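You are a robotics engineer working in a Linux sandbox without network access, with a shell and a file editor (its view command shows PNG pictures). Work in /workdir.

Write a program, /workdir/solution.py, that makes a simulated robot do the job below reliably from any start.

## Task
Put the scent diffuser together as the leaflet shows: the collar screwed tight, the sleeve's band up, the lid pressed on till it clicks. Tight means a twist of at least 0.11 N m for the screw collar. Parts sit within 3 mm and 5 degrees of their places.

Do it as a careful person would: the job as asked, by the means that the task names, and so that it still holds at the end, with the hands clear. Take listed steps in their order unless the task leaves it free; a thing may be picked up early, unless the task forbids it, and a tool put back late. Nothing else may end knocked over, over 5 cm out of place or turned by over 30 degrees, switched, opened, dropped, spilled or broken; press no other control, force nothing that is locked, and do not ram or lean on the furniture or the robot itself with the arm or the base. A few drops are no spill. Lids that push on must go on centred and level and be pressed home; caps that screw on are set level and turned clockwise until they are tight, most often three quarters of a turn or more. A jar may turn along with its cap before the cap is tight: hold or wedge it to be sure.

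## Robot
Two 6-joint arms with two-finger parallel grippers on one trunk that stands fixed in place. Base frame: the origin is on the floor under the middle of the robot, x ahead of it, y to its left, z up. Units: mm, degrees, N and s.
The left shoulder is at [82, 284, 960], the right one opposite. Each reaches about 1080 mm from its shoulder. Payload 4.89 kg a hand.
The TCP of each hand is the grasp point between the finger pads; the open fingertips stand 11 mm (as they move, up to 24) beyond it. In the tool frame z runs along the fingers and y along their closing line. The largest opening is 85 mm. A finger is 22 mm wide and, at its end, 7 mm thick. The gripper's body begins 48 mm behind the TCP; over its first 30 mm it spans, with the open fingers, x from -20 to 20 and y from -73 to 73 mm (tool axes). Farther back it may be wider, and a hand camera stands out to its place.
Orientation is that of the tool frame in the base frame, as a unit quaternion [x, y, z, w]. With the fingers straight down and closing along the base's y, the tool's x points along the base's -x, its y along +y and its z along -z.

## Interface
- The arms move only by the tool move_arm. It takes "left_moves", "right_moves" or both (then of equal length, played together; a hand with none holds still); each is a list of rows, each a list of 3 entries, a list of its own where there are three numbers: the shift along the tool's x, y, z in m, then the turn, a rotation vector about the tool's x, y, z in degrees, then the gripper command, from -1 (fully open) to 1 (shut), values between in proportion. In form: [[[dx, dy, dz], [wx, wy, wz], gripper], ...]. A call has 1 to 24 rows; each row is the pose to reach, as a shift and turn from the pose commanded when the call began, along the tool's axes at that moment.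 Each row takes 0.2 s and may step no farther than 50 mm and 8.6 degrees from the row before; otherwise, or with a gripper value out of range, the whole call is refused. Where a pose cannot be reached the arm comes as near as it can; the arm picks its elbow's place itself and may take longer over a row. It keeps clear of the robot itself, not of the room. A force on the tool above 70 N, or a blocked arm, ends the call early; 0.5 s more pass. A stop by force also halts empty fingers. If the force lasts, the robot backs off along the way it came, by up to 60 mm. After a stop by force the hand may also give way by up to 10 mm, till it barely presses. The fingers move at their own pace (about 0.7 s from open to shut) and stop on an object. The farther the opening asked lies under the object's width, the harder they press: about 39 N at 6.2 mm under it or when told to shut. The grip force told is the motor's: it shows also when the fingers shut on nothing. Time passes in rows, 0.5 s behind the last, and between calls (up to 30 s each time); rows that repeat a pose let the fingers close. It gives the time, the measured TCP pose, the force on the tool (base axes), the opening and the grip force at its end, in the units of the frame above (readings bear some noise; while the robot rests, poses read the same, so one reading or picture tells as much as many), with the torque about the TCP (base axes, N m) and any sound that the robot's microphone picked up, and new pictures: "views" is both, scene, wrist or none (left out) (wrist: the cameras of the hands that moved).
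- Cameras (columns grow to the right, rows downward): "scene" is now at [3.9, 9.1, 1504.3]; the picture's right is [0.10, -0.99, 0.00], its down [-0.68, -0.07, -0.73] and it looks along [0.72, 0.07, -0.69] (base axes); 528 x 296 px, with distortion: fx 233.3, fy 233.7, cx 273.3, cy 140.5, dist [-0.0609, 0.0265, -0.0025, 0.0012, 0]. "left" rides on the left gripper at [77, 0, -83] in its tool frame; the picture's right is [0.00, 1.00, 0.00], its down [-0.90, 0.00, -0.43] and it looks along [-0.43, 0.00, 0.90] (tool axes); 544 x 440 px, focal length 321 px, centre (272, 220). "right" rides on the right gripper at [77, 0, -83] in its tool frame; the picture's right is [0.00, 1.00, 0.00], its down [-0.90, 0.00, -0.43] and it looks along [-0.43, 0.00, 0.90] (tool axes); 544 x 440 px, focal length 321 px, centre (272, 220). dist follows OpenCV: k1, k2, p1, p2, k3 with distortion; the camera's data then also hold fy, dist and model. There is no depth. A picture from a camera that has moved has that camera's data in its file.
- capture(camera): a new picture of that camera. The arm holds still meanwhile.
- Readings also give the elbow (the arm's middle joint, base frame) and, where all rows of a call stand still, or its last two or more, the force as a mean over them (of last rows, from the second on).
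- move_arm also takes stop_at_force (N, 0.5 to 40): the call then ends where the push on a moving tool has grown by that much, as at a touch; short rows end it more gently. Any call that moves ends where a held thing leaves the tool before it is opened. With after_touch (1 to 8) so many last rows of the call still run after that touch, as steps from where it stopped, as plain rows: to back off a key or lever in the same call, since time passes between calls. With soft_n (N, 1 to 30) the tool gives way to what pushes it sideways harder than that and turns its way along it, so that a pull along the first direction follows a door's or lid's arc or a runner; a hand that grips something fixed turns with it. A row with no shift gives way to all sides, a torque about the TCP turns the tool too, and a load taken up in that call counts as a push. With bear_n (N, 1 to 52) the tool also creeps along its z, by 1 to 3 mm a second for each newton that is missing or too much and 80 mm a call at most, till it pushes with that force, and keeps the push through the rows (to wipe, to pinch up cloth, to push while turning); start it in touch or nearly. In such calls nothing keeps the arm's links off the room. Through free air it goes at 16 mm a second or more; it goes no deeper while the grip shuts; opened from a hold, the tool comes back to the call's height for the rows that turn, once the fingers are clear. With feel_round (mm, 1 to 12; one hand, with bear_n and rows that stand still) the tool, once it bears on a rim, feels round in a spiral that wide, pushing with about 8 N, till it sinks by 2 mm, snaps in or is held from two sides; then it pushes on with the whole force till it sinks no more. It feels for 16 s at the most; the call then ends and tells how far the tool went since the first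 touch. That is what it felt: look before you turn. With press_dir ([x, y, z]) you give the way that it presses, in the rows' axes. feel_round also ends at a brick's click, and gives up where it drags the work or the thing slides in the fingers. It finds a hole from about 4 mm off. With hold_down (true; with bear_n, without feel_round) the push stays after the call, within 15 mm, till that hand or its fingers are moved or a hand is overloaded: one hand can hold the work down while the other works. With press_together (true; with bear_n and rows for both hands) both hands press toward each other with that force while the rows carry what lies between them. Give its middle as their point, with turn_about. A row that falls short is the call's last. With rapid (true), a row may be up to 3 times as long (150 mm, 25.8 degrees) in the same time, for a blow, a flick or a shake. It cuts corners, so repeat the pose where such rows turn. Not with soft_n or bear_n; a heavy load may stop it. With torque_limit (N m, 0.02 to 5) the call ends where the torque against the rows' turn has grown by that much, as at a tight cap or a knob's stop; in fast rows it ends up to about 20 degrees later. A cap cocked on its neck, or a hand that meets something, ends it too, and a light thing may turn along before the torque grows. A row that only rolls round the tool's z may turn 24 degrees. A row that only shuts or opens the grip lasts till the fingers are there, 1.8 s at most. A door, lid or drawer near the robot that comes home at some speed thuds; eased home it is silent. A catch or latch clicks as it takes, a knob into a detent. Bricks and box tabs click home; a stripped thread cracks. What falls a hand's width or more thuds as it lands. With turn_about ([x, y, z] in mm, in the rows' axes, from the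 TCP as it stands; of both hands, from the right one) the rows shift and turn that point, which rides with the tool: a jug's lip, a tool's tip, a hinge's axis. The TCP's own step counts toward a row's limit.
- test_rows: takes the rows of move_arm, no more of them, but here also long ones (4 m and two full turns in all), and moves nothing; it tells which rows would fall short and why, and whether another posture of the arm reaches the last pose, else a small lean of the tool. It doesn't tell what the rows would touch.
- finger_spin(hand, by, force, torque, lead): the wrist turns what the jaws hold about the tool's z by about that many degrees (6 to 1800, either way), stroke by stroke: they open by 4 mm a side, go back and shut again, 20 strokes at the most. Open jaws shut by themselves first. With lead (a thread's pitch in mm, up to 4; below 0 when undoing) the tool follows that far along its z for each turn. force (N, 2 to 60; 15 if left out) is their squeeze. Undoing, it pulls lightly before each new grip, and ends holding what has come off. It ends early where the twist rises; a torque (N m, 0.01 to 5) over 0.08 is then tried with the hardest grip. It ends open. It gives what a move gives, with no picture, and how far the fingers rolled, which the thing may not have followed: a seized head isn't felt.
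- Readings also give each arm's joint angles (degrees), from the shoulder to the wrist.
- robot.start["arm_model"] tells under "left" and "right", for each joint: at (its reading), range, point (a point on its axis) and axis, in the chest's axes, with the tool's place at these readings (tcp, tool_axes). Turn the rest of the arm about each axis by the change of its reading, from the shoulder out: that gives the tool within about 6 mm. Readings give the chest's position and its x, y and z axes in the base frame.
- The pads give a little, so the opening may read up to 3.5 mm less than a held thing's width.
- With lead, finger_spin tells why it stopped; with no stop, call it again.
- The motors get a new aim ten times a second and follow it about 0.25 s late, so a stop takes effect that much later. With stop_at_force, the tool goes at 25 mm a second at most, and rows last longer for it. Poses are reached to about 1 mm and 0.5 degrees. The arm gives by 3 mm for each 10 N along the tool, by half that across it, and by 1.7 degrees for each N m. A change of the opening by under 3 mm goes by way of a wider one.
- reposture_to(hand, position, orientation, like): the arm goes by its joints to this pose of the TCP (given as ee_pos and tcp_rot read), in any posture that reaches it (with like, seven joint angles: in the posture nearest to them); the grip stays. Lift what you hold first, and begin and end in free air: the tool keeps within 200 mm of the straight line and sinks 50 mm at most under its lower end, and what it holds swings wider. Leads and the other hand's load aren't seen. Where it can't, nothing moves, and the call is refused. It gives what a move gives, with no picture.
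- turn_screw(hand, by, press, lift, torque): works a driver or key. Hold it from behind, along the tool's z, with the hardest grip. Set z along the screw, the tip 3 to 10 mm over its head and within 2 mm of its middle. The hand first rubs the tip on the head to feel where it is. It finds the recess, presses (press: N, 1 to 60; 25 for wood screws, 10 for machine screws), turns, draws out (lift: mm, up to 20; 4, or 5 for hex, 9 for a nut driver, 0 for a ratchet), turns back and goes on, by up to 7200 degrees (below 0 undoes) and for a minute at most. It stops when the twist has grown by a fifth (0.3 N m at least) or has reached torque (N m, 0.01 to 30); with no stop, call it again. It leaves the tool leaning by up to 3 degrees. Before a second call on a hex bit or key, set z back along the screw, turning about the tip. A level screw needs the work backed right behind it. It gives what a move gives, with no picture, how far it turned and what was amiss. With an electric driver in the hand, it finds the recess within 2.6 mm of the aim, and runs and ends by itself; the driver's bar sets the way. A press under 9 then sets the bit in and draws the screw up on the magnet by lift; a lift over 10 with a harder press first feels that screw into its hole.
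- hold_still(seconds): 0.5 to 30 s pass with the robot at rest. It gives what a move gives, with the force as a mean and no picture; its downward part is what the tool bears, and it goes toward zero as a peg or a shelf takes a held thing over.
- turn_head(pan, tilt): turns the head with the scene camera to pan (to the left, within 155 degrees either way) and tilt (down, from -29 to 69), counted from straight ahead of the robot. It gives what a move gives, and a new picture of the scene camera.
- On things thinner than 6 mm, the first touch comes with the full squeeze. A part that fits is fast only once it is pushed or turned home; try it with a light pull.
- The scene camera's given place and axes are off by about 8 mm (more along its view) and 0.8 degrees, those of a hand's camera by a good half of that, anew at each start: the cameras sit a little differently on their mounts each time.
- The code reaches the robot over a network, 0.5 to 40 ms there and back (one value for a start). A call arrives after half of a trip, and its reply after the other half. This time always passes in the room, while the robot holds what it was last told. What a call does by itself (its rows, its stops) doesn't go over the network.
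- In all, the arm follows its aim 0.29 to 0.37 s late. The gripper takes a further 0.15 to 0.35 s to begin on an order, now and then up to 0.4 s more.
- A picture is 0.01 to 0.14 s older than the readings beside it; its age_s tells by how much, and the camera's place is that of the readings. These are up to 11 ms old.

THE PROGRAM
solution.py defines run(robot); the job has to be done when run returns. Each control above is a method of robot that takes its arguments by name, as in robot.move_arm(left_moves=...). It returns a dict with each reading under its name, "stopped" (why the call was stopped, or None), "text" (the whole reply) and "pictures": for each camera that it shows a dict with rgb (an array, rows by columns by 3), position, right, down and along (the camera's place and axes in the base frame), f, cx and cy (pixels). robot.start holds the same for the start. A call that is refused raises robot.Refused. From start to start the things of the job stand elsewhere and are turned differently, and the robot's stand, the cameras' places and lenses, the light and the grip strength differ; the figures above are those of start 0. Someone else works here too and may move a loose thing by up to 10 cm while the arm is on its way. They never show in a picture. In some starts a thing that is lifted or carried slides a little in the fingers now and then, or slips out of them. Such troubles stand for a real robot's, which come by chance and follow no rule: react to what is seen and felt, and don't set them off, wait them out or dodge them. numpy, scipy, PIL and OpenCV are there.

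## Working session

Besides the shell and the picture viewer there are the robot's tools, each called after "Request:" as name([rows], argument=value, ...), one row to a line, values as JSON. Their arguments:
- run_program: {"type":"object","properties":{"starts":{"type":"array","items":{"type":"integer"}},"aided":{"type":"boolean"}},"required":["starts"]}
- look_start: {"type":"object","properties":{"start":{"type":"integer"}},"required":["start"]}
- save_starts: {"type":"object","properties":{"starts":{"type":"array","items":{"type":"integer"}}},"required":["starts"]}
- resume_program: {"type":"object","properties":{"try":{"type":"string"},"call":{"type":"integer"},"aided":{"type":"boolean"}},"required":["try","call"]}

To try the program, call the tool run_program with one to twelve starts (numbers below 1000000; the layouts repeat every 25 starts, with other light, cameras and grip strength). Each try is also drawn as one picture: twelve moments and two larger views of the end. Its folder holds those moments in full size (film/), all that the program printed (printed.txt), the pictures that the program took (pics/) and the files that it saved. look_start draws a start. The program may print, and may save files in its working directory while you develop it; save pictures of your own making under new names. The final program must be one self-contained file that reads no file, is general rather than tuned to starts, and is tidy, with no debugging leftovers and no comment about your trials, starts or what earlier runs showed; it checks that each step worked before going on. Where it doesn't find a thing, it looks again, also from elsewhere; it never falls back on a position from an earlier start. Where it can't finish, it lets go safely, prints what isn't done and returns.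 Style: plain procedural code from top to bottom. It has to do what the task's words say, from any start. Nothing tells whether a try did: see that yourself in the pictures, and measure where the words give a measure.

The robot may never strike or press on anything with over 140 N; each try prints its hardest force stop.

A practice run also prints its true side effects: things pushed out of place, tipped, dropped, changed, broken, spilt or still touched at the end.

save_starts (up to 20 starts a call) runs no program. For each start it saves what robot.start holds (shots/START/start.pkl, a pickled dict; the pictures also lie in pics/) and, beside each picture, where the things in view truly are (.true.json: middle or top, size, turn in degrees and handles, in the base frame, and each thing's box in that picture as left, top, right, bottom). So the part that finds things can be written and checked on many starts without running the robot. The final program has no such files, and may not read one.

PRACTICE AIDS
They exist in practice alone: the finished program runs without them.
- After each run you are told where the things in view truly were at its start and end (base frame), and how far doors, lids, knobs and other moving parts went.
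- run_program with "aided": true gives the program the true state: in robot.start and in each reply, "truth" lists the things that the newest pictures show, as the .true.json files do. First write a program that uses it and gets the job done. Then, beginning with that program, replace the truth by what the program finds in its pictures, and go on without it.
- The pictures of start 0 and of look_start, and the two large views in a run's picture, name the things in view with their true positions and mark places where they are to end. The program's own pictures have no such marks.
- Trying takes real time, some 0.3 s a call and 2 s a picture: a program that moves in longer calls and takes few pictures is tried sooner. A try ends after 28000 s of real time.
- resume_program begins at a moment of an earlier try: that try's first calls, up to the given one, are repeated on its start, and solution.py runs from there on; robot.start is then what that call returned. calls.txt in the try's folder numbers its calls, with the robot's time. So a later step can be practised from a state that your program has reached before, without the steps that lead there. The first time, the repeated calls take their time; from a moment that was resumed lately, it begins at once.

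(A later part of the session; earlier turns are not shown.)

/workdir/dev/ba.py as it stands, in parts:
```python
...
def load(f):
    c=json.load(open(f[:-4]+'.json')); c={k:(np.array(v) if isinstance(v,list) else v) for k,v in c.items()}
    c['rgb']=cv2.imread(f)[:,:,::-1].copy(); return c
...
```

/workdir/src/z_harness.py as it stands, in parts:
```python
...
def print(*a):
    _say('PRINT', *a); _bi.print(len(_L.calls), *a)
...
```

```bash
cd /workdir && cat src/f_job.py
```

```text
# ---------------------------------------------------------------- planning how to hold a part

def grasp_at(job, name, pose, heading, tilt):
    """The tool pose that holds a part with the fingers as low on it as its seat allows."""
    axes = hand_axes(heading, tilt)
    along = -axes[:, 2] @ pose[:3, 2]
    height = FINGER_FLOOR[name] + 8 * abs(along) + 11 * np.sqrt(max(1 - along ** 2, 0))
    if name in BODY:  # taken from its foot's side, the hold moves toward the foot
        height += min(along, 0) * max(2 * height - height_of(name), 0)
    point = outward(pose, UP * height)
    point[2] = max(point[2], job.table + 2.5 + 8 * abs(axes[2, 2]) + 11 * abs(axes[2, 0]))
    return pose_of(point - axes[:, 2] * (fingertip(WIDTH[name]) - 8), axes)


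def grasp_headings(name, pose):
    """The headings from which a part can be taken. The light nozzle turns into line as the fingers close."""
    if lies(pose):
        return bearing(pose[:, 2]) + np.add.outer((0, 180), range(-30, 31, 15) if name == 'nozzle' else 0).ravel()
    return bearing(pose[:, 0]) + np.arange(0, 360, 90 if name == 'flask' else 15)


def centred(grasp):
    """A part's pose in the tool frame once the fingers have squared it up between them."""
    y, z = np.array([0.0, 1.0, 0.0]), unit(grasp[:3, 2] * [1, 0, 1])
    along = -grasp[:3, 3] @ grasp[:3, 2]
    return pose_of((grasp[:3, 3] + along * (grasp[:3, 2] - z)) * [1, 0, 1], np.c_[np.cross(y, z), y, z])


def ways_to_take(job, name, pose):
    """The ways in which either hand can take hold of a part in this pose, the handiest first.

    Ways that resemble one that has just failed count as less handy."""
    angles = list(product(grasp_headings(name, pose), range(-70, 46, 5)))
    tools = np.array([grasp_at(job, name, pose, *pair) for pair in angles])
    ways = []
    for hand in SIDE:
        costs = effort(job, hand, tools, WIDTH[name] + 20, scene(job, **{name: pose}), [name])
        costs += 100 * abs(tools[:, :3, 1] @ pose[:3, 2]) + 6 * (hand != job.active)
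        for missed in job.missed[hand]:
            costs += 25 * (abs(tools - missed)[:, :3] < [0.35, 0.35, 0.35, 15]).all((1, 2))
        ways += [SimpleNamespace(cost=cost, hand=hand, heading=heading, tilt=tilt, tool=tool,
                                 grasp=centred(np.linalg.inv(tool) @ pose))
                 for cost, (heading, tilt), tool in zip(costs, angles, tools) if np.isfinite(cost)]
    return sorted(ways, key=lambda way: way.cost)


def equivalents(name, poses):
    """All the poses of a part that are as good as these, because they differ by a turn about its axis."""
    turns = [pose_of(rotation=turn('z', angle)) for angle in range(0, 360, 90 if name == 'flask' else 15)]
    return np.array([pose @ one for pose in poses for one in turns])


def entry_height(job, name):
    """How far over its seat a part just clears what is already mounted."""
    return max(HOME.get(other, 0) + height_of(other) for other in ['base', *job.mounted]) - SEAT[name]


def placing_effort(job, hand, name, places, rise, start):
    """How awkward it is to go from the start to each of the tool poses in which a part is set down."""
    cost = np.full(len(places), np.inf)
    fit = (places[:, 2, 2] < -0.15) & (abs(places[:, 2, 1]) < 0.3)
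    if fit.any():
        fit[fit] = reachable(job, hand, shifted(places[fit], UP * rise))
    if fit.any():
        swing = abs(posture(hand, places[fit]).roll - posture(hand, start).roll)
        cost[fit] = effort(job, hand, places[fit], WIDTH[name] + 14, without(scene(job), name), ['base', *job.mounted])
        cost[fit] += swing / 15 + 100 * abs(places[fit, 2, 1])
    return cost


def plan_transfer(job, name, ways, goal, rise):
    """The best of these ways to take a part for setting it down in the goal pose, with its whole cost, or None.

    It has to work also if the part comes to sit a little askew in the fingers."""
    best, goals = None, equivalents(name, [goal])

    def placing(way, skew):
        places = goals @ np.linalg.inv(pose_of(rotation=turn('y', skew)) @ way.grasp)
        return placing_effort(job, way.hand, name, places, rise, way.tool).min()

    for way in ways:
        if best and way.cost > best.cost:
            break
        lift = max((goal - way.tool @ way.grasp)[2, 3], 0) + rise
        cost = way.cost + placing(way, 0)
        if cost < (best.cost if best else np.inf) and reachable(job, way.hand, shifted(way.tool, UP * lift)):
            if np.isfinite(placing(way, -2) + placing(way, 2)):
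                best = SimpleNamespace(**{**vars(way), 'cost': cost})
    return best


def plan_mounting(job, name, pose):
    rise = entry_height(job, name) + RISE[name]
    return plan_transfer(job, name, ways_to_take(job, name, pose), seat_of(job, name), rise)


def room_around(job, name, points):
    """How far the points lie from the edge of the bare table and from all things but this one."""
    others = without(scene(job), name)
    return np.min([room_at(job, points)] + [distance_to(other, pose, points) for other, pose in others.items()], 0)


def roomy_spots(job, name):
    """Spots of the table, well apart from each other, where a part can be set down. The roomiest come first."""
    points = np.insert(GRID[::3, ::3].reshape(-1, 2), 2, job.table + 10, axis=1)
    room = room_around(job, name, points)
    merit = np.minimum(room, 110) - np.hypot(points[:, 0] - 620, points[:, 1]) / 10
    merit[room < height_of(name) / 2 + 25] = -np.inf
    spots = []
    while len(spots) < 6 and np.isfinite(merit).any():
        spots.append(points[merit.argmax()] - UP * 10)
        merit[np.linalg.norm(points - spots[-1], axis=1) < 50] = -np.inf
    return spots


def rests_at(name, spot):
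    """The poses in which a part can be left at a spot of the table."""
    tilts = [96] if name == 'nozzle' else [0, 90]
    return [shifted(resting(name, tilt, heading), spot)
            for tilt in tilts for heading in range(0, 360 if tilt else 90, 30)]


def plan_stopover(job, name, pose, stand_up=False):
    """For a part that no grasp takes to its seat: how to get it to a place from which one will, and that place.

    Failing that, it is a place from which the part can be stood up. With stand_up, only upright places count."""
    ways, options, detours = ways_to_take(job, name, pose), [], []
    for spot in roomy_spots(job, name):
        for rest in rests_at(name, spot):
            first = None if stand_up and lies(rest) else plan_transfer(job, name, ways, rest, RISE[name])
            second = first and plan_mounting(job, name, rest)
            if second:
                options.append((first.cost + second.cost, first, rest))
            elif first and not stand_up:
                detours.append((first, rest))
        if any(cost < 350 for cost, _, _ in options):
            break
    if options:
        return min(options, key=lambda option: option[0])[1:]
    return next(((first, rest) for first, rest in detours if plan_stopover(job, name, rest, True)), None)


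# ---------------------------------------------------------------- picking and placing

HOVER = 70  # how far back along its fingers the hand stops for a last look


def confirm(job, views, name):
    """Measures a part anew before it is taken, and checks that the tall things have kept their places."""
    pose = measure(job, views, name, 6)
    if pose is None:
        job.doubted.append((name, job.things[name]))
        raise Setback(f'the {name} is not where it was')
    job.things[name] = pose
    for other in job.things:
        watched = views[-1:] if other == name else views if height_of(other) > 60 else []
        if job.setbacks < 3 and gone(job, watched, other):
            raise Setback(f'the {other} is not where it was')
    if name in BODY:
        swapped = fit_nearby(job, views, name, flipped(name, pose), 1.5)
        if support(job, views, name, swapped) > support(job, views, name, pose) + 0.02:
            job.doubted.append((name, pose))
            raise Setback(f'the {name} lies the other way round')


def pick_up(job, name, plan):
    """Takes hold of a part after a close look at it."""
    hand, heading, tilt = plan.hand, plan.heading, plan.tilt
    job.focus = middle_of(name, job.things[name])
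    job.missed[hand].append(plan.tool)
    views = close_views(job, hand, job.focus, 90, 2)
    confirm(job, views, name)
    grasp = grasp_at(job, name, job.things[name], heading, tilt)
    travel(job, hand, shifted(grasp, -HOVER * grasp[:3, 2]), WIDTH[name] + 20)
    confirm(job, views + [snapshot(job, hand)], name)
    pose = job.things[name]
    if name == 'flask' or lies(pose):
        heading = min(grasp_headings(name, pose), key=lambda other: abs(wrapped(other - heading)))
    grasp = grasp_at(job, name, pose, heading, tilt)
    if feel_to(job, hand, shifted(grasp, -6 * grasp[:3, 2]), 4.5) or feel_to(job, hand, grasp, 2):
        if np.linalg.norm((here(job, hand) - grasp)[:3, 3]) > 3:
            raise Setback(f'the hand met something on its way to the {name}')
    align(job, hand, grasp)
    if abs(set_fingers(job, hand, 0) - WIDTH[name]) > 3:
        raise Setback(f'the fingers did not close on the {name} as they should')
    job.held, job.grasp = name, centred(np.linalg.inv(here(job, hand)) @ job.things.pop(name))
    job.doubted, job.missed, job.sounds = [], {hand: [] for hand in SIDE}, ''


def follow_slide(job, view):
    """Measures how the part now sits in the fingers. Tells whether it has slid."""
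    name, axes, old = job.held, view.tool[:3, :3], view.tool @ job.grasp
    wide, near, across = np.arange(-18, 18.1, 1), np.arange(-2, 2.1, 0.5), [-0.8, 0, 0.8]
    kept = best_nudge(job, [view], name, old, [near[2:-2], near, near[2:-2], [0], [0], [0]], axes)
    tried = [best_nudge(job, [view], name, shifted(old, -UP * drop), [wide, across, wide, [0], [0], [0]], axes)
             for drop in range(4, RISE[name] - 5, 17)]
    tried = [best_nudge(job, [view], name, pose, [near, across, near, [0], [0], [0]], axes) for pose in tried]
    new = max(tried, key=lambda pose: support(job, [view], name, pose))
    grasp = centred(np.linalg.inv(view.tool) @ refine(job, [view], name, new, [3, 0.5, 3, 0, 0, 0], axes))
    slid = (support(job, [view], name, new) > support(job, [view], name, kept) + 0.07
            and np.linalg.norm((grasp - job.grasp)[:3, 3]) > 1.2)
    if slid:
        job.grasp = grasp
        view.load = load_points(job)
    return slid


def carry(job, hand, goals, rise):
    """Brings the held part to a little above the handiest of the goals and gives that one."""
    places = equivalents(job.held, goals) @ np.linalg.inv(job.grasp)
    costs = placing_effort(job, hand, job.held, places, rise, here(job, hand))
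    if np.isinf(costs).all():
        raise Setback(f'the {job.held} cannot be brought to its place')
    travel(job, hand, shifted(places[costs.argmin()], UP * rise))
    return places[costs.argmin()] @ job.grasp


def target_of(job, name):
    """Where a part is to be set. The nozzle and the collar follow the flask's neck."""
    seat = seat_of(job, name)
    if name in ('nozzle', 'collar'):
        seat[:2, 3] = outward(scene(job)['flask'], UP * height_of('flask'))[:2]
    return seat


def lower(job, hand, name, goal):
    """One go at lowering the held part into its seat from above it. Tells whether it got there."""
    place = goal @ np.linalg.inv(job.grasp)
    mouth = shifted(place, UP * (MOUTH[name] + 4))

    def short():
        return 0 if clicked(job) else (here(job, hand) - place)[2, 3]

    align(job, hand, shifted(place, UP * short()))
    touched = feel_to(job, hand, mouth, 3.5)
    if not clicked(job) and follow_slide(job, snapshot(job, hand)):
        return False
    if not touched:
        align(job, hand, mouth)
        if MOUTH[name] < 25 or not feel_to(job, hand, shifted(place, UP * 8), 2.5):
            feel_to(job, hand, shifted(place, UP * -6), 1.3)
    sinking = True
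    while sinking and short() > 2:
        sinking = bear_down(job, hand, 7) > 1.5
    if short() > 3.5:
        bear_down(job, hand, 7, feel_round=3)
    return abs(short()) < 3.5


def base_shifted(job, view):
    """Tells whether a view past the held part shows that the base is off its known place."""
    base = measure(job, [view], 'base', 3)
    if base is None:
        return in_sight(job, [view], 'base')
    return np.linalg.norm((base - job.things['base'])[:2, 3]) > 1.5


def insert(job, hand, name):
    """Carries the held part to its seat and sets it in, beginning again from above where that fails."""
    failures, remeasured = 0, False
    for _ in range(9):
        goal = carry(job, hand, [target_of(job, name)], entry_height(job, name) + RISE[name])
        view = snapshot(job, hand)
        if abs(view.gap - WIDTH[name]) > 3:
            raise Setback(f'the {name} has slipped and hangs askew')
        if follow_slide(job, view):
            continue
        if not remeasured and base_shifted(job, view):
            remeasured = True
            if not measure_base(job, hand) and gone(job, [view], 'base'):
                raise Setback('the base is not where it was')
            continue
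        if lower(job, hand, name, goal):
            return
        failures, remeasured = failures + 1, False
        if failures == 3:
            break
    raise Setback(f'the {name} does not go in')


def let_go(job, hand):
    """Opens the fingers and draws the hand back along them."""
    if job.held:
        job.things[job.held] = here(job, hand) @ job.grasp
    job.held = None
    set_fingers(job, hand, min(job.reply[hand + '_finger_gap'] + 14, 85))
    glide(job, hand, shifted(job.aim[hand], -HOVER * job.aim[hand][:3, 2]), pace=20)


def set_down(job, hand, goals):
    """Leaves the held part at rest in one of these poses."""
    goal = carry(job, hand, goals, RISE[job.held] + (MOUTH['nozzle'] if job.held == 'nozzle' else 0))
    follow_slide(job, snapshot(job, hand))
    place = goal @ np.linalg.inv(job.grasp)
    align(job, hand, shifted(place, UP * (here(job, hand) - place)[2, 3]))
    if not feel_to(job, hand, shifted(place, UP * 6), 3):
        feel_to(job, hand, shifted(place, UP * -12), 1.3, force=3)
    let_go(job, hand)


def touch_top(job, hand, name):
    """Sets the shut fingertips down on top of a part, over its widest piece."""
    pose = scene(job)[name]
    widest = UP * np.mean(max(SHAPES[name], key=lambda piece: piece[1])[2:4])
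    top = np.r_[outward(pose, widest)[:2], outward(pose, outline(name, UP)[:, :3])[:, 2].max()]
    choices = [(hand_axes(heading, tilt), [11 * np.sign(tilt), 0, fingertip(0)])
               for heading, tilt in product(range(-180, 180, 15), range(0, 46, 5))]
    poses = np.array([pose_of(top - axes @ tip, axes) for axes, tip in choices])
    costs = effort(job, hand, poses, 0, scene(job), [name], back=30)
    costs[~reachable(job, hand, shifted(poses, UP * 20))] = np.inf
    if np.isinf(costs).all():
        raise Setback(f'the hand cannot get at the {name}')
    above = shifted(poses[costs.argmin()], UP * 20)
    travel(job, hand, above, 0)
    set_fingers(job, hand, 0)
    align(job, hand, above)
    if not feel_to(job, hand, shifted(above, UP * -30), 1.5, force=3):
        raise Setback(f'the fingers did not meet the {name}')


def drag_clear(job, name):
    """Draws a part that the fingers cannot get round to a handier place, with the fingertips on top of it."""
    pose = job.things[name]
    hand = nearest_hand(pose)
    points = outward(pose, outline(name, UP)[:, :3])
    rolls = lies(pose) and name != 'flask'
    angles = bearing(pose[:, 2]) + np.arange(0, 360, 180 if rolls else 15)
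    best_merit, path = -np.inf, None
    for angle in angles:
        shifts = np.outer(np.arange(0, 89, 4), turn('z', angle)[:, 0])
        room = room_around(job, name, points + shifts[:, None]).min(1)
        far = np.linalg.norm((middle_of(name, pose) + shifts)[:, :2] - SHOULDER[hand], axis=1)
        merit = np.minimum(room, 35) + 3 * np.minimum.accumulate(room) - np.maximum(far - 850, 0) / 2
        if merit[5:].max() > best_merit:
            best_merit, path = merit[5:].max(), shifts[:6 + merit[5:].argmax()]
    use(job, hand)
    touch_top(job, hand, name)
    play(job, hand, [shifted(job.aim[hand], shift) for shift in [path[0], *path]], bear_n=4,
         press_dir=downward(job, hand))
    glide(job, hand, shifted(job.aim[hand], UP * 40), pace=10)
    job.focus = job.things.pop(name)[:3, 3]


def sits(job, name, pose, heights=SEAT):
    """Tells whether a part in this pose is centred and level on the base, and at least as deep as the heights say."""
    miss = middle_of(name, pose) - middle_of(name, seat_of(job, name, heights))
    return np.hypot(*miss[:2]) < 3 and HOME[name] - heights[name] - 3 < miss[2] < 3 and lean(pose) < 5


def check_seat(job, hand, name, heights=SEAT):
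    """Looks whether a part sits as it should and notes it as mounted if so."""
    views = inspect(job, hand)
    near = np.arange(-3, 3.1, 1)
    pose = best_nudge(job, views, name, seat_of(job, name), [near, near, np.arange(-8, 9, 1), [0], [0], [0]])
    pose = refine(job, views, name, pose, [2, 2, 2, 1, 1, 2])
    if support(job, views, name, pose) < SURE - 0.06 or not sits(job, name, pose, heights):
        raise Setback(f'the {name} does not sit as it should')
    job.things.pop(name, None)
    job.mounted[name] = np.linalg.inv(job.things['base']) @ pose


def mount(job, name):
    """Takes a part from wherever it is and sets it on its seat."""
    for _ in range(5):
        if name not in job.things or 'base' not in job.things:
            seek(job, name)
        if lean(job.things[name]) > 8:
            examine(job, name)
        if sits(job, name, job.things[name]):
            return check_seat(job, job.active, name)
        plan = plan_mounting(job, name, job.things[name])
        if plan:
            break
        stopover = plan_stopover(job, name, job.things[name])
        if stopover:
            plan, rest = stopover
            pick_up(job, name, plan)
            set_down(job, plan.hand, [rest])
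        else:
            drag_clear(job, name)
    else:
        raise Setback(f'no hand can bring the {name} to its place')
    if job.measured_by != plan.hand:
        inspect(job, plan.hand)
    pick_up(job, name, plan)
    insert(job, plan.hand, name)
    if name == 'lid':
        press_till_click(job, plan.hand, (12, 17, 22))
    let_go(job, plan.hand)
    check_seat(job, plan.hand, name)


# ---------------------------------------------------------------- screwing and pressing

TIGHT = 0.11  # N m


def plan_strokes(job, collar):
    """The hand, tilt, first heading and sweep that turn the collar best."""
    headings = np.arange(360, -360, -10)
    best = None
    for hand, tilt in product(SIDE, range(0, 41, 4)):
        poses = np.array([grasp_at(job, 'collar', collar, heading, tilt) for heading in headings])
        free = np.isfinite(effort(job, hand, poses, 42, scene(job), job.mounted, back=45))
        for first in np.flatnonzero(free[:36]):
            sweep = 10 * (np.argmin(np.r_[free[first:first + 19], False]) - 1)
            roll = abs(posture(hand, poses[first + sweep // 20]).roll)
            cost = 2 * tilt - sweep / 4 + roll / 20 + 5 * (hand != job.active)
            if sweep >= 40 and (best is None or cost < best[0]):
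                best = cost, hand, tilt, headings[first], sweep
    if best is None:
        raise Setback('no hand can turn the collar')
    return best[1:]


def turn_collar(job, hand, collar, sweep, rate, twist):
    """Turns the collar clockwise, pressing down so that the base stays put. Tells whether it stood the twist."""
    poses = [spun('collar', collar, -angle) @ np.linalg.inv(collar) @ job.aim[hand]
             for angle in np.linspace(0, sweep, int(np.ceil(sweep / rate)) + 1)[1:]]
    reply = play(job, hand, poses, bear_n=8, press_dir=downward(job, hand), torque_limit=twist)
    return 'torque' in str(reply['stopped'])


def tighten(job):
    """Screws the collar down stroke by stroke till it is tight."""
    if job.measured_by is None:
        check_seat(job, job.active, 'collar')
    hand, tilt, heading, sweep = plan_strokes(job, scene(job)['collar'])
    if job.measured_by != hand:
        check_seat(job, hand, 'collar')
    collar = pose_of(scene(job)['collar'][:3, 3])
    grasp = grasp_at(job, 'collar', collar, heading, tilt)
    travel(job, hand, shifted(grasp, -45 * grasp[:3, 2]), 42)
    if feel_to(job, hand, grasp, 4):
        raise Setback('the hand met something on its way to the collar')
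    snug, firm = False, TIGHT + 0.09
    for _ in range(1800 // sweep):
        align(job, hand, grasp)
        if abs(set_fingers(job, hand, 0) - WIDTH['collar']) > 3:
            raise Setback('the fingers did not close on the collar as they should')
        if not snug:
            snug = turn_collar(job, hand, collar, sweep, 8, TIGHT)
        elif turn_collar(job, hand, collar, min(sweep, 46), 2, firm):
            break
        else:
            snug, firm = False, max(firm - 0.02, TIGHT + 0.03)
        lowest = grasp_at(job, 'collar', seat_of(job, 'collar', HOME), heading, tilt)[2, 3]
        grasp[2, 3] = max(here(job, hand)[2, 3], lowest)
        set_fingers(job, hand, 42)
        glide(job, hand, grasp)
    else:
        raise Setback('the collar does not get tight')
    let_go(job, hand)
    check_seat(job, hand, 'collar', HOME)


def clicked(job):
    """Tells whether the lid has been heard to snap in, and not to pop out again."""
    return job.sounds.rfind('snap') > job.sounds.rfind('pop')


def press_till_click(job, hand, forces):
    for force in forces:
        if not clicked(job):
            bear_down(job, hand, force)


def press_lid(job):
    """Unless the lid has clicked already, presses on its knob with the shut fingertips till it does."""
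    if clicked(job):
        return
    hand = job.active
    if job.measured_by != hand:
        check_seat(job, hand, 'lid')
    touch_top(job, hand, 'lid')
    press_till_click(job, hand, (24, 32, 42))
    glide(job, hand, shifted(job.aim[hand], UP * 40), pace=15)
    if not clicked(job):
        raise Setback('the lid has not clicked')
    check_seat(job, hand, 'lid', HOME)


# ---------------------------------------------------------------- the job

def free_hand(job):
    """Gets the working hand empty and clear. What it holds is first set down."""
    hand, name = job.active, job.held
    if name and not clicked(job):
        rests = [rest for spot in roomy_spots(job, name) for rest in rests_at(name, spot)]
        if name == 'nozzle' and 'block' in job.things:
            rests.append(shifted(job.things['block'], UP * NOZZLE_IN_BLOCK))
        if succeeds(job, set_down, hand, rests):
            return
    if job.held:
        feel_to(job, hand, shifted(job.aim[hand], UP * (job.table - here(job, hand)[2, 3])), 3)
    let_go(job, hand)


def succeeds(job, step, *arguments):
    try:
        step(job, *arguments)
    except (Setback, job.robot.Refused) as setback:
        print('Setback:', setback)
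        return False
    return True


def persevere(job, step, *parts):
    """Tries a step till it works. After a setback the hand is freed and the part and the base are looked at anew."""
    for job.setbacks in range(10):
        if succeeds(job, step, *parts):
            return True
        succeeds(job, free_hand)
        if job.vain_searches == 2:
            break
        job.measured_by = None
        for name in parts:
            job.things.pop(name, None)
    return False


def run(robot):
    aim = {hand: tool_pose(robot.start, hand) for hand in SIDE}
    job = SimpleNamespace(
        robot=robot, reply=robot.start, aim=aim, gap={hand: 85 for hand in SIDE}, active=None, sounds='', setbacks=0,
        mount={hand: np.eye(4) for hand in SIDE}, mount_weight={}, tint={}, level={}, measured_by=None,
        table=np.mean([pose[2, 3] for pose in aim.values()]) - 300, room=np.zeros((CELLS, CELLS)),
        things={}, mounted={}, doubted=[], missed={hand: [] for hand in SIDE}, vain_searches=0, held=None, grasp=None)
    steps = [('find the parts', get_bearings), ('set the flask in', mount, 'flask'),
             ('set the nozzle in', mount, 'nozzle'), ('set the collar on', mount, 'collar'),
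             ('screw the collar tight', tighten), ('set the sleeve on', mount, 'sleeve'),
             ('set the lid on', mount, 'lid'), ('press the lid home', press_lid)]
    while steps and persevere(job, *steps[0][1:]):
        steps.pop(0)
    succeeds(job, park, job.active)
    print('Not done: ' + ', '.join(step[0] for step in steps) if steps else 'The diffuser is put together.')
```

```bash
cd /workdir && cat src/d_move.py; cat dev/common.py dev/t_seat.py dev/t_search.py dev/ev.sh; cat /tmp/s.py
```

```text
# ---------------------------------------------------------------- reach and clearance

DOWN = np.diag([-1.0, 1.0, -1.0])
UNKNOWN_HEIGHT = 125  # what is not bare table is taken to stand up to this high
LANE = 410  # farther to the side than this, where the hands' cameras do not look, the forearm stays high


def hand_axes(heading, tilt):
    """Fingers down and closing level, then tilted toward the heading; the camera is on the side behind."""
    return turn('yz', -tilt, heading) @ DOWN


def posture(hand, poses):
    """For tool poses: how far the arm is stretched, how far its last joint is rolled and where its forearm ends."""
    x, z = poses[..., :3, 0], poses[..., :3, 2]
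    root = np.array([60, 420 * SIDE[hand], 960])
    wrist = poses[..., :3, 3] - 242 * z - root
    radius = np.hypot(wrist[..., 0], wrist[..., 1])
    pan = np.arctan2(wrist[..., 1], wrist[..., 0]) + SIDE[hand] * np.arcsin(np.minimum(134 / radius, 1))
    ahead = np.stack([np.cos(pan), np.sin(pan), 0 * pan], -1)
    across = np.cross(UP, ahead)
    link = unit(np.cross(z, across))
    end = wrist - 100 * link
    return SimpleNamespace(stretch=np.hypot((end * ahead).sum(-1), end[..., 2]),
                           roll=np.degrees(np.arctan2((x * np.cross(z, link)).sum(-1), -(x * link).sum(-1))),
                           joints=np.stack([root + end + SIDE[hand] * way * across for way in (0, 64, 127)], -2))


def hand_balls(gap):
    """The hand as balls in the tool frame: x, y, z, radius. The first twelve are the fingers' pads."""
    half, tip = gap / 2, fingertip(gap)
    pads = [(8, half + 4, tip - 4, 4), (8, half + 5, tip - 15, 5), (7, half + 7, tip - 28, 7)]
    links = [(6, half + 12, tip - 42, 11), (6, half / 2 + 30, -50, 13), (0, 54, -70, 20), (0, 22, -70, 20)]
    paired = [(x * a, y * b, z, r) for x, y, z, r in pads + links for a in (1, -1) for b in (1, -1)]
    return np.array(paired + [(0, 0, -112, 40), (0, 0, -165, 42), (0, 0, -242, 60), (52, 0, -105, 22),
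                              (80, 10, -93, 24), (80, -10, -93, 24)], float)


def load_points(job):
    """The outline of what is held, in the tool frame."""
    return outward(job.grasp, outline(job.held, UP)[::3, :3]) if job.held else None


def load_balls(job, hand):
    """The hand as it is now, with what it holds and room for that to slide down."""
    balls = hand_balls(job.reply[hand + '_finger_gap'])
    if not job.held:
        return balls
    points = load_points(job)
    slid = points + np.multiply(downward(job, hand), RISE[job.held] - 24)
    return np.vstack([balls, np.insert(np.vstack([points, slid]), 3, 10, axis=1)])


def clearances(job, points, radii, things):
    """For groups of balls: the room left to the things, the height over the table and the dip into unknown ground."""
    over_table = points[..., 2] - radii - job.table
    room = np.full(over_table.shape, np.inf)
    for name, pose in things.items():
        room = np.minimum(room, distance_to(name, pose, points) - radii)
    dip = np.maximum(UNKNOWN_HEIGHT - over_table, 0) * (room_at(job, points) < radii + 4)
    return room.min(-1), over_table.min(-1), dip.max(-1)


def hand_clearances(job, poses, balls, things):
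    points = np.einsum('...ij,kj->...ki', poses[..., :3, :3], balls[:, :3]) + poses[..., None, :3, 3]
    return clearances(job, points, balls[:, 3], things)


def reachable(job, hand, poses):
    """Tells for each tool pose whether the arm gets there with its forearm clear of everything."""
    arm = posture(hand, poses)
    outside = ((abs(arm.joints[..., 1]) > LANE) & (arm.joints[..., 2] < job.table + 420)).any(-1)
    fits = np.array((arm.stretch > 200) & (arm.stretch < 808) & (abs(arm.roll) < 168) & ~outside)
    low = fits & (arm.joints[..., 0, 2] < job.table + 230)
    if low.any():
        room, height, dip = clearances(job, arm.joints[low], 68, scene(job))
        fits[low] = (room > 0) & (height > 15) & (dip == 0)
    return fits


def effort(job, hand, poses, gap, things, touched=(), back=70):
    """How awkward it is to bring the hand to each pose along its fingers; infinite where it cannot be done."""
    approach = np.stack([shifted(poses, -poses[:, :3, 2] * distance) for distance in np.linspace(0, back, 4)], 1)
    balls = hand_balls(gap)
    pad_room, pad_height, pad_dip = hand_clearances(job, approach, balls[:12], without(things, *touched))
    room, height, dip = hand_clearances(job, approach, balls[12:], things)
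    room = np.minimum(np.minimum(pad_room + 3, room), height).min(1)
    arm = posture(hand, poses)
    tilt = np.degrees(np.arccos(np.clip(-poses[:, 2, 2], -1, 1)))
    wrist_y = poses[:, 1, 3] - 242 * poses[:, 1, 2]
    cost = (tilt + abs(arm.roll) / 10 + 2.5 * np.maximum(22 - room, 0) + np.maximum(dip, pad_dip).max(1) / 2
            + np.maximum(arm.stretch - 780, 0) / 3 + np.maximum(abs(wrist_y) - 280, 0))
    return np.where(reachable(job, hand, approach).all(1) & (room > 5) & (pad_height[:, 0] > 0), cost, np.inf)


def between(hand, start, end, shares):
    """Poses on the straight way from start to end, turning the way that the wrist's range allows."""
    first, last = (Rotation.from_matrix(pose[:3, :3] @ DOWN).as_euler('ZYX', degrees=True) for pose in (start, end))
    short = wrapped(last - first)
    for change in (short, short - [360 * np.sign(short[0]), 0, 0]):
        probe = line_of_poses(start, end, first, change, np.linspace(0, 1, 20))
        if abs(np.diff(posture(hand, probe).roll)).max() < 180:
            break
    return line_of_poses(start, end, first, change, shares), np.linalg.norm(change)


def line_of_poses(start, end, angles, change, shares):
    poses = start + np.multiply.outer(shares, end - start)
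    poses[:, :3, :3] = Rotation.from_euler('ZYX', angles + np.outer(shares, change), degrees=True).as_matrix() @ DOWN
    return poses


def climb(job, hand, pose, level, pull):
    """Two corners that lead up from a pose: straight up as far as the arm reaches, then drawn toward the shoulder."""
    column = shifted([pose] * 12, np.outer(np.linspace(0, max(level - pose[2, 3], 0), 12), UP))
    highest = np.flatnonzero(np.r_[True, reachable(job, hand, column[1:])])[-1]
    return [column[highest], shifted(column[-1], pull * unit(np.r_[SHOULDER[hand] - pose[:2, 3], 0]))]


def route(job, hand, start, end):
    """The corners of the lowest way from start to end that clears everything."""
    balls, things = load_balls(job, hand), scene(job)
    for pull, rise in product((0, 40, 100, 200), np.r_[-1000, 0:240:8]):
        level = max(start[2, 3], end[2, 3]) + rise
        corners = climb(job, hand, start, level, pull) + climb(job, hand, end, level, pull)[::-1]
        poses = np.vstack([between(hand, corners[k], corners[k + 1], np.linspace(0, 1, count))[0]
                           for k, count in enumerate((8, 40, 8))])
        room, height, dip = hand_clearances(job, poses, balls, things)
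        if min(room.min(), height.min()) > 12 and dip.max() < 65 and reachable(job, hand, poses[9:]).all():
            return corners + [end]
    raise Setback('there is no free way for the hand')


# ---------------------------------------------------------------- moving

def play(job, hand, poses, gap=None, **options):
    """One call of move_arm through these poses. It keeps track of the commanded pose and of the grip."""
    job.gap[hand] = job.gap[hand] if gap is None else gap
    steps = [step_of(np.linalg.inv(job.aim[hand]) @ pose) for pose in poses]
    rows = [[(step[:3] / 1000).tolist(), step[3:].tolist(), 1 - 2 * job.gap[hand] / 85] for step in steps]
    reply = job.reply = job.robot.move_arm(**{hand + '_moves': rows}, **options)
    job.sounds += str(reply.get('heard', ''))
    miss = step_of(np.linalg.inv(poses[-1]) @ tool_pose(reply, hand))
    astray = reply['stopped'] or 'bear_n' in options or np.linalg.norm(miss) > 2.5
    job.aim[hand] = poses[-1] @ nudge(miss if astray else miss / 2)
    if job.held and (reply[hand + '_finger_gap'] < 6 or 'left the tool' in str(reply['stopped'])):
        name, job.held, job.focus = job.held, None, here(job, hand)[:3, 3]
        raise Setback(f'the {name} is no longer between the fingers')
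    return reply


def here(job, hand):
    return tool_pose(job.reply, hand)


def glide(job, hand, end, gap=None, pace=42, **options):
    """A straight move through free air that starts and ends softly."""
    start = job.aim[hand]
    _, angle = between(hand, start, end, [1])
    rows = max(np.linalg.norm((end - start)[:3, 3]) / pace, angle / 8)
    calls = int(rows // 19) + 1
    count = int(np.ceil(rows / calls)) + (3 if rows > 0.3 else 0) + 1
    speeds = np.minimum(np.minimum(np.arange(1, count + 1), np.arange(count, 0, -1)), 3)
    for call in range(calls):
        poses, _ = between(hand, start, end, (call + np.cumsum(speeds) / speeds.sum()) / calls)
        if play(job, hand, poses, gap, **options)['stopped']:
            raise Setback('the arm was stopped on its way: ' + job.reply['stopped'])


def travel(job, hand, end, gap=85):
    """Takes the hand to a pose, over whatever stands between. An empty hand opens to the gap on the way."""
    for corner in route(job, hand, here(job, hand), end):
        if np.linalg.norm(step_of(np.linalg.inv(here(job, hand)) @ corner)) > 2:
            glide(job, hand, corner, 0 if job.held else gap, pace=20 if job.held else 42)


def align(job, hand, pose):
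    """Corrects the hand's place till it is within a fraction of a millimetre, seen from above."""
    for _ in range(4):
        if np.linalg.norm((here(job, hand) - pose)[:2, 3]) > 0.4 or abs((here(job, hand) - pose)[:3, :3]).max() > 0.008:
            glide(job, hand, pose)


def feel_to(job, hand, end, pace, force=4):
    """A slow straight move that ends at a touch. Tells whether there was one."""
    start = job.aim[hand]
    count = int(np.linalg.norm((end - start)[:3, 3]) / pace) + 1
    poses, _ = between(hand, start, end, np.arange(1, count + 1) / count)
    return any(play(job, hand, poses[first:first + 24], stop_at_force=force)['stopped']
               for first in range(0, count, 24))


def set_fingers(job, hand, gap):
    """Opens or shuts the fingers and gives the opening. After a push, it takes back what the arm had given."""
    push = job.reply[hand + '_force'][2]
    play(job, hand, [job.aim[hand]] * 2, gap)
    if gap and push > 3:
        job.aim[hand] = tool_pose(play(job, hand, [shifted(job.aim[hand], UP * push / 2)]), hand)
    return job.reply[hand + '_finger_gap']


def downward(job, hand):
    """The way down in the tool's axes."""
    return (-job.aim[hand][2, :3]).tolist()


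def bear_down(job, hand, force, **options):
    """Pushes down steadily for a moment. Gives how far the hand sank."""
    before = here(job, hand)[2, 3]
    play(job, hand, [job.aim[hand]] * 8, bear_n=force, press_dir=downward(job, hand), **options)
    return before - here(job, hand)[2, 3]


def snapshot(job, hand):
    view = make_view(play(job, hand, [job.aim[hand]], views='wrist'), hand)
    view.load = load_points(job)
    return view


def park(job, hand):
    travel(job, hand, pose_of([430, 430 * SIDE[hand], job.table + 380], DOWN))


def nearest_hand(pose):
    return min(SIDE, key=lambda hand: np.linalg.norm(pose[:2, 3] - SHOULDER[hand]))


def use(job, hand):
    """Clears the other arm away so that this one can work."""
    if job.active != hand:
        park(job, OTHER[hand])
    job.active = hand
import sys,pickle,glob,time;sys.path.insert(0,'/workdir/dev')
for f in sorted(glob.glob('/workdir/src/[a-y]_*.py')): exec(compile(open(f).read(),f,'exec'))
from mont import mont
from PIL import Image
np.set_printoptions(precision=2,suppress=True,linewidth=170)
TN={'diffuser base':'base','square flask':'flask','mist nozzle':'nozzle','drying block':'block','screw collar':'collar','diffuser sleeve':'sleeve','diffuser lid':'lid'}
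def truth_of(r,T=None):
    T={} if T is None else T
    for t in r.get('truth',[]):
        if t['name'] in TN: T[TN[t['name']]]=pose_of([*t['centre'][:2],t['foot_top_z'][0]],turn('z',t['yaw']))
    return T
def survey(S):
    st,vs=pickle.load(open(f'/workdir/runs/011_start{S}/views.pkl','rb'));T=truth_of(st);V=[]
    for h,r,c in vs: truth_of(c,T);V.append(make_view({**r,'pictures':c['pictures']},h))
    job=SimpleNamespace(mount={h:np.eye(4) for h in SIDE},mount_weight={})
    return job,V,T
def vec(P): return np.r_[P[:3,3],Rotation.from_matrix(P[:3,:3]).as_rotvec(degrees=True)]
def overlay(job,view,things,name=None,Z=4,half=50,mask=False):
    im=(255*(view.rgb/255)**.65).astype(np.uint8)
    if mask: im=(im*(.6+.4*clear_of_fingers(job,view)[...,None])).astype(np.uint8)
    im=Image.fromarray(im)
    if name: o=(project(job,view,middle_of(name,things[name]))-half).astype(int);im=im.crop((*o,*(o+2*half)))
    else: o=np.zeros(2)
    im=np.array(im.resize((int(im.width*Z),int(im.height*Z)),Image.BICUBIC))
    for n in ([name] if name else things):
        P,N=visible_edges(job,view,n,things[n])
        for u in project(job,view,P):
            q=((u-o+.5)*Z-.5).round().astype(int)
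            if 0<=q[0]<im.shape[1]-1 and 0<=q[1]<im.shape[0]-1: im[q[1]:q[1]+1+(Z>2),q[0]:q[0]+1+(Z>2)]=(0,255,0)
    return im[::-1,::-1].copy()
CAM=pose_of([77,0,-83],turn('yz',25.45,0).T@np.array([[0,-1,0],[1,0,0],[0,0,1.]]))
def fileview(f,gap=85):
    import json
    c=json.load(open(f[:-4]+'.json'));c['rgb']=np.array(Image.open(f).convert('RGB'));h='left' if 'left' in f else 'right'
    T=pose_of(c['position'],np.array([c['right'],c['down'],c['along']]).T)@np.linalg.inv(CAM)
    return make_view({'pictures':{h:c},h+'_ee_pos':T[:3,3],h+'_tcp_rot':Rotation.from_matrix(T[:3,:3]).as_quat(),h+'_finger_gap':gap},h)
import json,os
def load_run(run):
    run=glob.glob(f'/workdir/runs/{run}*')[0];calls,room=pickle.load(open(run+'/calls.pkl','rb'));room=regrid(calls,room);idx={}
    for f in glob.glob(run+'/pics/*.json'):
        if 'true' not in f: idx.setdefault(tuple(json.load(open(f))['position']),[]).append(f[:-5]+'.png')
    views={};used={}
    for i,(n,k,r,st) in enumerate(calls,1):
        for h,p in r['pictures'].items():
            if h in SIDE and idx:
                key=tuple(np.round(p['position'],1).tolist());fs=sorted(idx[key],key=lambda f:int(os.path.basename(f).split('_')[0]));u=used[key]=used.get(key,-1)+1
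                views[i]=(fs[min(u,len(fs)-1)],h)
    def view(i):
        f,h=views[i];r=calls[i-1][2];return make_view({**r,'pictures':{h:{**r['pictures'][h],'rgb':np.array(Image.open(f).convert('RGB'))}}},h)
    def job(i): return SimpleNamespace(**{**calls[i-1][3],'tint':{h:np.broadcast_to(t,(CELLS,CELLS,4)).astype(np.float32) for h,t in calls[i-1][3]['tint'].items()}},doubted=[],missed={h:[] for h in SIDE},room=room,reply=calls[i-1][2])
    return SimpleNamespace(calls=calls,views=views,view=view,job=job,dir=run)
def tr_of(r,name):
    for t in r.get('truth') or []:
        if TN.get(t['name'])==name: return t
def held_log(R):
    for i,(n,k,r,st) in enumerate(R.calls,1):
        if st and st['held'] and n=='move_arm':
            h='left' if 'left_moves' in k else 'right';t=tr_of(r,st['held']);T=tool_pose(r,h)
            yield i,h,st['held'],r,t,(inward(T,t['centre'])-middle_of(st['held'],st['grasp']) if t else None)

def regrid(calls,room):
    c=calls[-1][3].get('corner')
    if c is None: return room
    d=(c-GRID[0,0])/CELL
    return cv2.warpAffine(room.astype(np.float32),np.float32([[1,0,d[0]],[0,1,d[1]]]),(CELLS,CELLS))
import sys,re
ARG=sys.argv[1:];sys.argv=['x']
exec(open('dev/t_search.py').read())
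out=[]
def own_support(job,views,name,pose):
    found=[]
    for v in views:
        P,N=visible_edges(job,v,name,pose)
        keep=np.min([distance_to(o,w,P) for o,w in without(scene(job),name).items()],0)>3
        found.append(edge_strength(job,v,P[keep],N[keep]))
    found=np.concatenate(found);return found.sum()/(len(found)+10)
def fit(job,views,name):
    near = np.arange(-3, 3.1, 1)
    pose = best_nudge(job, views, name, seat_of(job, name), [near, near, np.arange(-8, 9, 1), [0], [0], [0]])
    pose = refine(job, views, name, pose, [2, 2, 2, 1, 1, 2])
    return support(job,views,name,pose),own_support(job,views,name,pose),sits(job,name,pose)
for run in list(runs(['029','034']))[int(ARG[0])::2]:
    R=load_run(run)
    for m in re.finditer(r'^ *(\d+) +\d+ check_seat (\w+) off',open(R.dir+'/log.txt').read(),re.M):
        i,name=int(m[1]),m[2];job=R.job(i+1);vs=[R.view(k) for k in sorted(R.views) if k<=i][-2:] if 0 else [R.view(k) for k in [k for k in sorted(R.views) if k<=i][-2:]]
        if run[:3]=='028':
            V,_=surveys(R);job.mount_weight={};calibrate(job,vs[0].hand,V[vs[0].hand]);job.things['base'][2,3]=739.6;job.things['base']=fit_nearby(job,vs,'base',job.things['base'],4.5)
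        out.append((name,True,run,*fit(job,vs,name)))
        if name!='lid':
            nxt=ORDER[ORDER.index(name)+1];out.append((nxt,False,run,*fit(job,vs,nxt)))
pickle.dump(out,open('/tmp/seat%s.pkl'%ARG[0],'wb'))
__name__='x';exec(open('dev/t_fingers.py').read())
def bearings(run):
    R=load_run(run);V,first=surveys(R);T={}
    for c in R.calls[:first+25]: T={**truth_of(c[2]),**T}
    job=SimpleNamespace(mount={},mount_weight={},tint={},table=754,room=np.zeros((CELLS,CELLS)),things={},mounted={},doubted=[],held=None)
    for h in SIDE: calibrate(job,h,V[h]);job.tint[h]=table_tint(job,V[h]);job.table=table_height(job,V[h])
    return job,V['left']+V['right'],T
if sys.argv[0].endswith('t_search.py'):
  for run in list(runs(sys.argv[2].split(',')) if len(sys.argv)>2 else runs())[int(sys.argv[1])::2]:
    job,V,T=bearings(run);t0=time.time();take_stock(job,V);map_table(job,V)
    print(run[4:],'%.0f %.0fs area %.0f'%(job.table,time.time()-t0,(job.room>0).sum()*.16),' '.join('%s %s'%(n[:2],'MISSING' if n not in job.things else '%.0f%s %.2f'%(np.linalg.norm(middle_of(n,job.things[n])-middle_of(n,T.get(n,job.things[n]))),'' if lean(job.things[n])<3 else ' LEAN',support(job,V,n,job.things[n]))) for n in SEARCH_ORDER),flush=True)
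#!/bin/sh
for d in runs/$1*; do echo "== $d"; grep -E "${2:-!!|PRINT|Traceback|Error|turn_collar|snap|thud|left the}" $d/log.txt | cut -c1-${3:-190}; done
import pickle,numpy as np
np.set_printoptions(precision=2,suppress=True)
D=pickle.load(open('/tmp/seat0.pkl','rb'))+pickle.load(open('/tmp/seat1.pkl','rb'))
for n in ['flask','nozzle','collar','sleeve','lid']:
    for t in (True,False):
        A=np.array([d[3:] for d in D if d[0]==n and d[1]==t],float)
        if len(A): print(n,t,len(A),'all',np.percentile(A[:,0],[0,10,50,90,100]),'own',np.percentile(A[:,1],[0,10,50,90,100]),'sits',A[:,2].mean().round(2))
```

```bash
cd /workdir && python3 /tmp/s.py; python3 - <<'E'
import pickle,numpy as np
D=pickle.load(open('/tmp/seat0.pkl','rb'))+pickle.load(open('/tmp/seat1.pkl','rb'))
print([(d[2],round(d[3],2),round(d[4],2)) for d in D if d[0]=='collar' and not d[1] and d[5]])
E
sh dev/ev.sh 034_start97 '.' 170 | head -90
```

```text
flask True 18 all [0.75 0.77 0.83 0.85 0.88] own [0.74 0.79 0.84 0.86 0.88] sits 1.0
nozzle True 17 all [0.77 0.78 0.82 0.85 0.86] own [0.7  0.73 0.79 0.82 0.84] sits 1.0
nozzle False 18 all [0.29 0.41 0.51 0.53 0.55] own [0.02 0.09 0.13 0.15 0.16] sits 0.78
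collar True 35 all [0.73 0.75 0.83 0.88 0.88] own [0.73 0.74 0.84 0.88 0.9 ] sits 1.0
collar False 17 all [0.4  0.46 0.53 0.61 0.62] own [0.26 0.33 0.45 0.57 0.59] sits 0.06
sleeve True 17 all [0.78 0.83 0.88 0.91 0.92] own [0.78 0.82 0.88 0.91 0.92] sits 1.0
sleeve False 35 all [0.18 0.18 0.21 0.26 0.29] own [0.16 0.16 0.19 0.23 0.25] sits 0.06
lid True 17 all [0.54 0.62 0.68 0.76 0.77] own [0.47 0.56 0.62 0.72 0.74] sits 1.0
lid False 17 all [0.44 0.45 0.5  0.54 0.54] own [0.04 0.05 0.07 0.33 0.42] sits 0.0
[('029_start91', np.float64(0.56), np.float64(0.51))]
== runs/034_start97
 13    24 table_height 737.8 
 27    52 table_height 737.8 
 27    52 search base [-0.2 -1.  -2.4] lean 0.0/0 yaw 0.1 0.80 (4s)
 27    52 search sleeve [-0.7  0.3 -0.8] lean 0.0/0 0.91 (4s)
 27    52 search lid [-0.9 -1.7 -1.7] lean 0.0/0 0.75 (3s)
 27    52 search block [ 1.3 -1.2 -2.8] lean 0.0/0 yaw -0.3 0.68 (3s)
 27    52 search flask [-0.2 -1.6 -2.1] lean 0.0/0 yaw -0.2 0.84 (5s)
 27    52 search collar [ 0.6 -0.4 -1.9] lean 0.0/0 0.88 (3s)
 27    52 search nozzle [ 1.2 -1.  -1.8] lean 0.0/0 0.81 
 36    95 calibrate_on_parts right [-0.54  2.48 -3.01 -0.15  0.08  0.32] ba[-0.2 -0.2 -0.4] sl[-0.8  0.5  0.5] li[-0.5 -0.2  0.8] bl[ 0.8  0.2 -0.1] fl[-0.1 -0.5 -0.1] co
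 48   121 calibrate_on_parts left [-2.56 -2.38 -2.73  0.07  0.57 -0.33] ba[ 0.  -0.6 -0.8] sl[-0.4  0.4  0.4] li[-0.5 -0.4  0.7] bl[ 0.9 -0.3 -0.5] fl[-0.1 -0.9 -0.2] co[
 48   121 plan_mounting flask ('right', 35, 36, 0) 
 55   139 measure base [-0.3 -0.5 -0.4] lean 0.0/0 yaw 0.2 0.77 
 59   147 measure flask [-0.6 -0.5  0.1] lean 0.0/0 yaw 0.5 0.83 
 61   152 measure flask [-0.6 -0.6 -0.1] lean 0.0/0 yaw 0.6 0.83 
 67   163 pick_up flask [-0.4  0.1 -0.1] lean 0.2/0 yaw 0.6 gap 32.1 
 67   163 INJECT flask row 2 of 8 call 1
 69   168 !! TRUTH base moved [-43.  46.   0.] to [740.0, -8.0, 759.0] tilt 0 -> 0 down 
 69   168 !! TRUTH sleeve moved [-3.  4.  0.] to [719.0, 68.0, 787.0] tilt 0 -> 0 down 
 70   168 PRINT Setback: the flask has slipped and hangs askew
 73   174 follow_slide flask True [-0.2  1.7 -0.9] lean 0.3/2 yaw 11.3 0.64 
 79   181    call right [856.0, -177.8, 821.8] F [-0.3, 0.0, 0.9] T [0.0, 0.02, 0.0] gap 17.5  the force on the tool changed by 
 81   185 set_down done 
 93   205 gone base [ 42.7 -46.5  -0.4] lean 0.0/0 yaw -4.8 5 
 93   205 search base [-0.3  0.6 -0.8] lean 0.0/0 yaw 0.1 0.82 (3s)
 93   205 search flask [0.6 0.3 0.1] lean 0.0/0 yaw 0.3 0.82 (3s)
 93   205 plan_mounting flask ('right', 38, 20, 5) 
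 98   222 measure base [-0.2 -0.3 -0.4] lean 0.0/0 yaw 0.2 0.78 
103   231 measure flask [ 0.4 -0.3 -0.3] lean 0.0/0 yaw 0.2 0.79 
106   236 measure flask [ 0.4 -0.3 -0.2] lean 0.0/0 yaw 0.4 0.80 
110   244 pick_up flask [-0.6 -0.5 -0.2] lean 0.2/0 yaw 0.5 gap 32.1 
113   251 follow_slide flask False [-0.7 -0.3  0.1] lean 0.1/0 yaw 0.1 0.77 
113   251 measure base [-0.3 -0.5 -0.4] lean 0.0/0 yaw 0.7 0.71 
116   256 follow_slide flask False [-0.2 -0.   0.1] lean 0.1/0 yaw 0.1 0.76 
121   265    call right [739.0, -10.3, 804.7] F [0.1, -0.2, 0.7] T [0.03, -0.09, 0.0] gap 32.1  the force on the tool changed by 
121   265 insert flask off seat [-0.25 -0.34 -0.03] 
127   276 measure base [-0.3 -0.3 -0.4] lean 0.0/0 yaw 5.9 0.74 
127   276 check_seat flask off [-0.87  0.13  0.42] truth [-0.2 -0.1  0.2] lean 1.0/0 yaw 2.4 
127   276 plan_mounting nozzle ('right', 65, 15, 15) 
131   285 measure nozzle [ 0.2 -0.2  0.2] lean 0.0/0 0.81 
133   288 measure nozzle [ 0.1 -0.1  0.2] lean 0.0/0 0.82 
140   299 pick_up nozzle [0.3 0.4 0.2] lean 0.0/1 gap 11.9 
142   305 !! TRUTH nozzle slid [ 28.7 -36.  122.1] to [810.0, -53.0, 750.0] tilt 0 -> 96 down [ 0.26 -0.    0.97]
142   305    call right [781.8, -30.0, 916.0] F [0.9, -0.3, -1.1] T [0.06, 0.13, 0.04] gap 0.0 thud the held thing left the tool; th 
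142   305 PRINT Setback: the nozzle is no longer between the fingers
156   329 search nozzle [-72.6  43.8  58.8] lean 0.0/96 0.55 (8s)
161   348 measure base [-0.4 -0.9 -0.4] lean 0.0/0 yaw 2.7 0.75 
161   348 PRINT Setback: the nozzle does not sit as it should
175   372 search nozzle [-72.6  45.1  58.9] lean 0.0/96 0.54 (8s)
179   390 measure base [-0.5 -0.2 -0.4] lean 0.0/0 yaw 0.4 0.75 
179   390 PRINT Setback: the nozzle does not sit as it should
193   413 search nozzle [-73.   43.3  58.4] lean 0.0/96 0.56 (8s)
193   413 plan_mounting nozzle ('right', 36, 23, 0) 
197   431 measure base [-0.5 -0.4 -0.4] lean 0.0/0 yaw 6.3 0.74 
201   439 measure nozzle None 0.49 
201   439 PRINT Setback: the nozzle is not where it was
214   462 search nozzle [-86.7 136.1  -1.3] lean 99.1/96 0.52 (7s)
224   494 search nozzle None False (6s)
224   494 PRINT Setback: the nozzle is not where it was
238   523 search nozzle [-62.1 110.   -2.1] lean 97.3/96 0.58 (7s)
247   548 search nozzle None False (5s)
247   548 PRINT Setback: the nozzle is not where it was
260   576 search nozzle None False (7s)
275   612 search nozzle None False (8s)
288   645 search nozzle None False (8s)
300   677 search nozzle None False (8s)
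312   710 search nozzle [-1.3  2.8 -1.3] lean 93.4/96 0.60 (7s)
320   734 search nozzle [-0.6  0.4  0.1] lean 95.5/96 0.70 (6s)
320   734 examine nozzle [-0.6  0.4  0.1] lean 95.5/96 (6s)
320   734 plan_mounting nozzle None 
320   734 plan_stopover nozzle ('right', 12, 3, -5, array([ 862.81, -144.  ,  752.08]), array([-0.99,  0.  , -0.1 ])) (1s)
324   751 measure nozzle [-0.5  0.5  0.3] lean 95.8/96 0.75 
326   754 measure nozzle [-0.6  0.4  0.5] lean 95.8/96 0.78 
331   763 PRINT Setback: the fingers did not close on the nozzle as they should
345   787 search nozzle None False (6s)
358   821 search nozzle None False (8s)
368   850 search nozzle None False (9s)
382   884 search nozzle None False (6s)
396   917 search nozzle [-0.2  0.9 -0.4] lean 96.5/96 0.67 (8s)
406   951 search nozzle [-0.2  0.3  0.3] lean 96.3/96 0.71 (6s)
406   951 examine nozzle [-0.2  0.3  0.3] lean 96.3/96 (6s)
406   951 plan_mounting nozzle None 
406   951 plan_stopover nozzle ('right', 28, 2, 0, array([ 862.81, -144.  ,  752.08]), array([-0.99,  0.  , -0.1 ])) (1s)
410   967 measure nozzle [-0.5  0.3  1. ] lean 96.0/96 0.75 
412   970 measure nozzle [-0.6  0.3  1.1] lean 95.7/96 0.78 
413   974    call right [797.2, -54.5, 788.9] F [0.4, -0.2, 0.0] T [-0.03, 0.07, -0.03] gap 31.8  the force on the tool changed by 
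413   974 PRINT Setback: the hand met something on its way to the nozzle
414   976 !! TRUTH base moved [-1.  3.  0.] to [739.0, -5.0, 759.0] tilt 0 -> 0 down 
414   976 !! TRUTH flask moved [-1.  3.  0.] to [738.0, -5.0, 783.0] tilt 0 -> 0 down 
```

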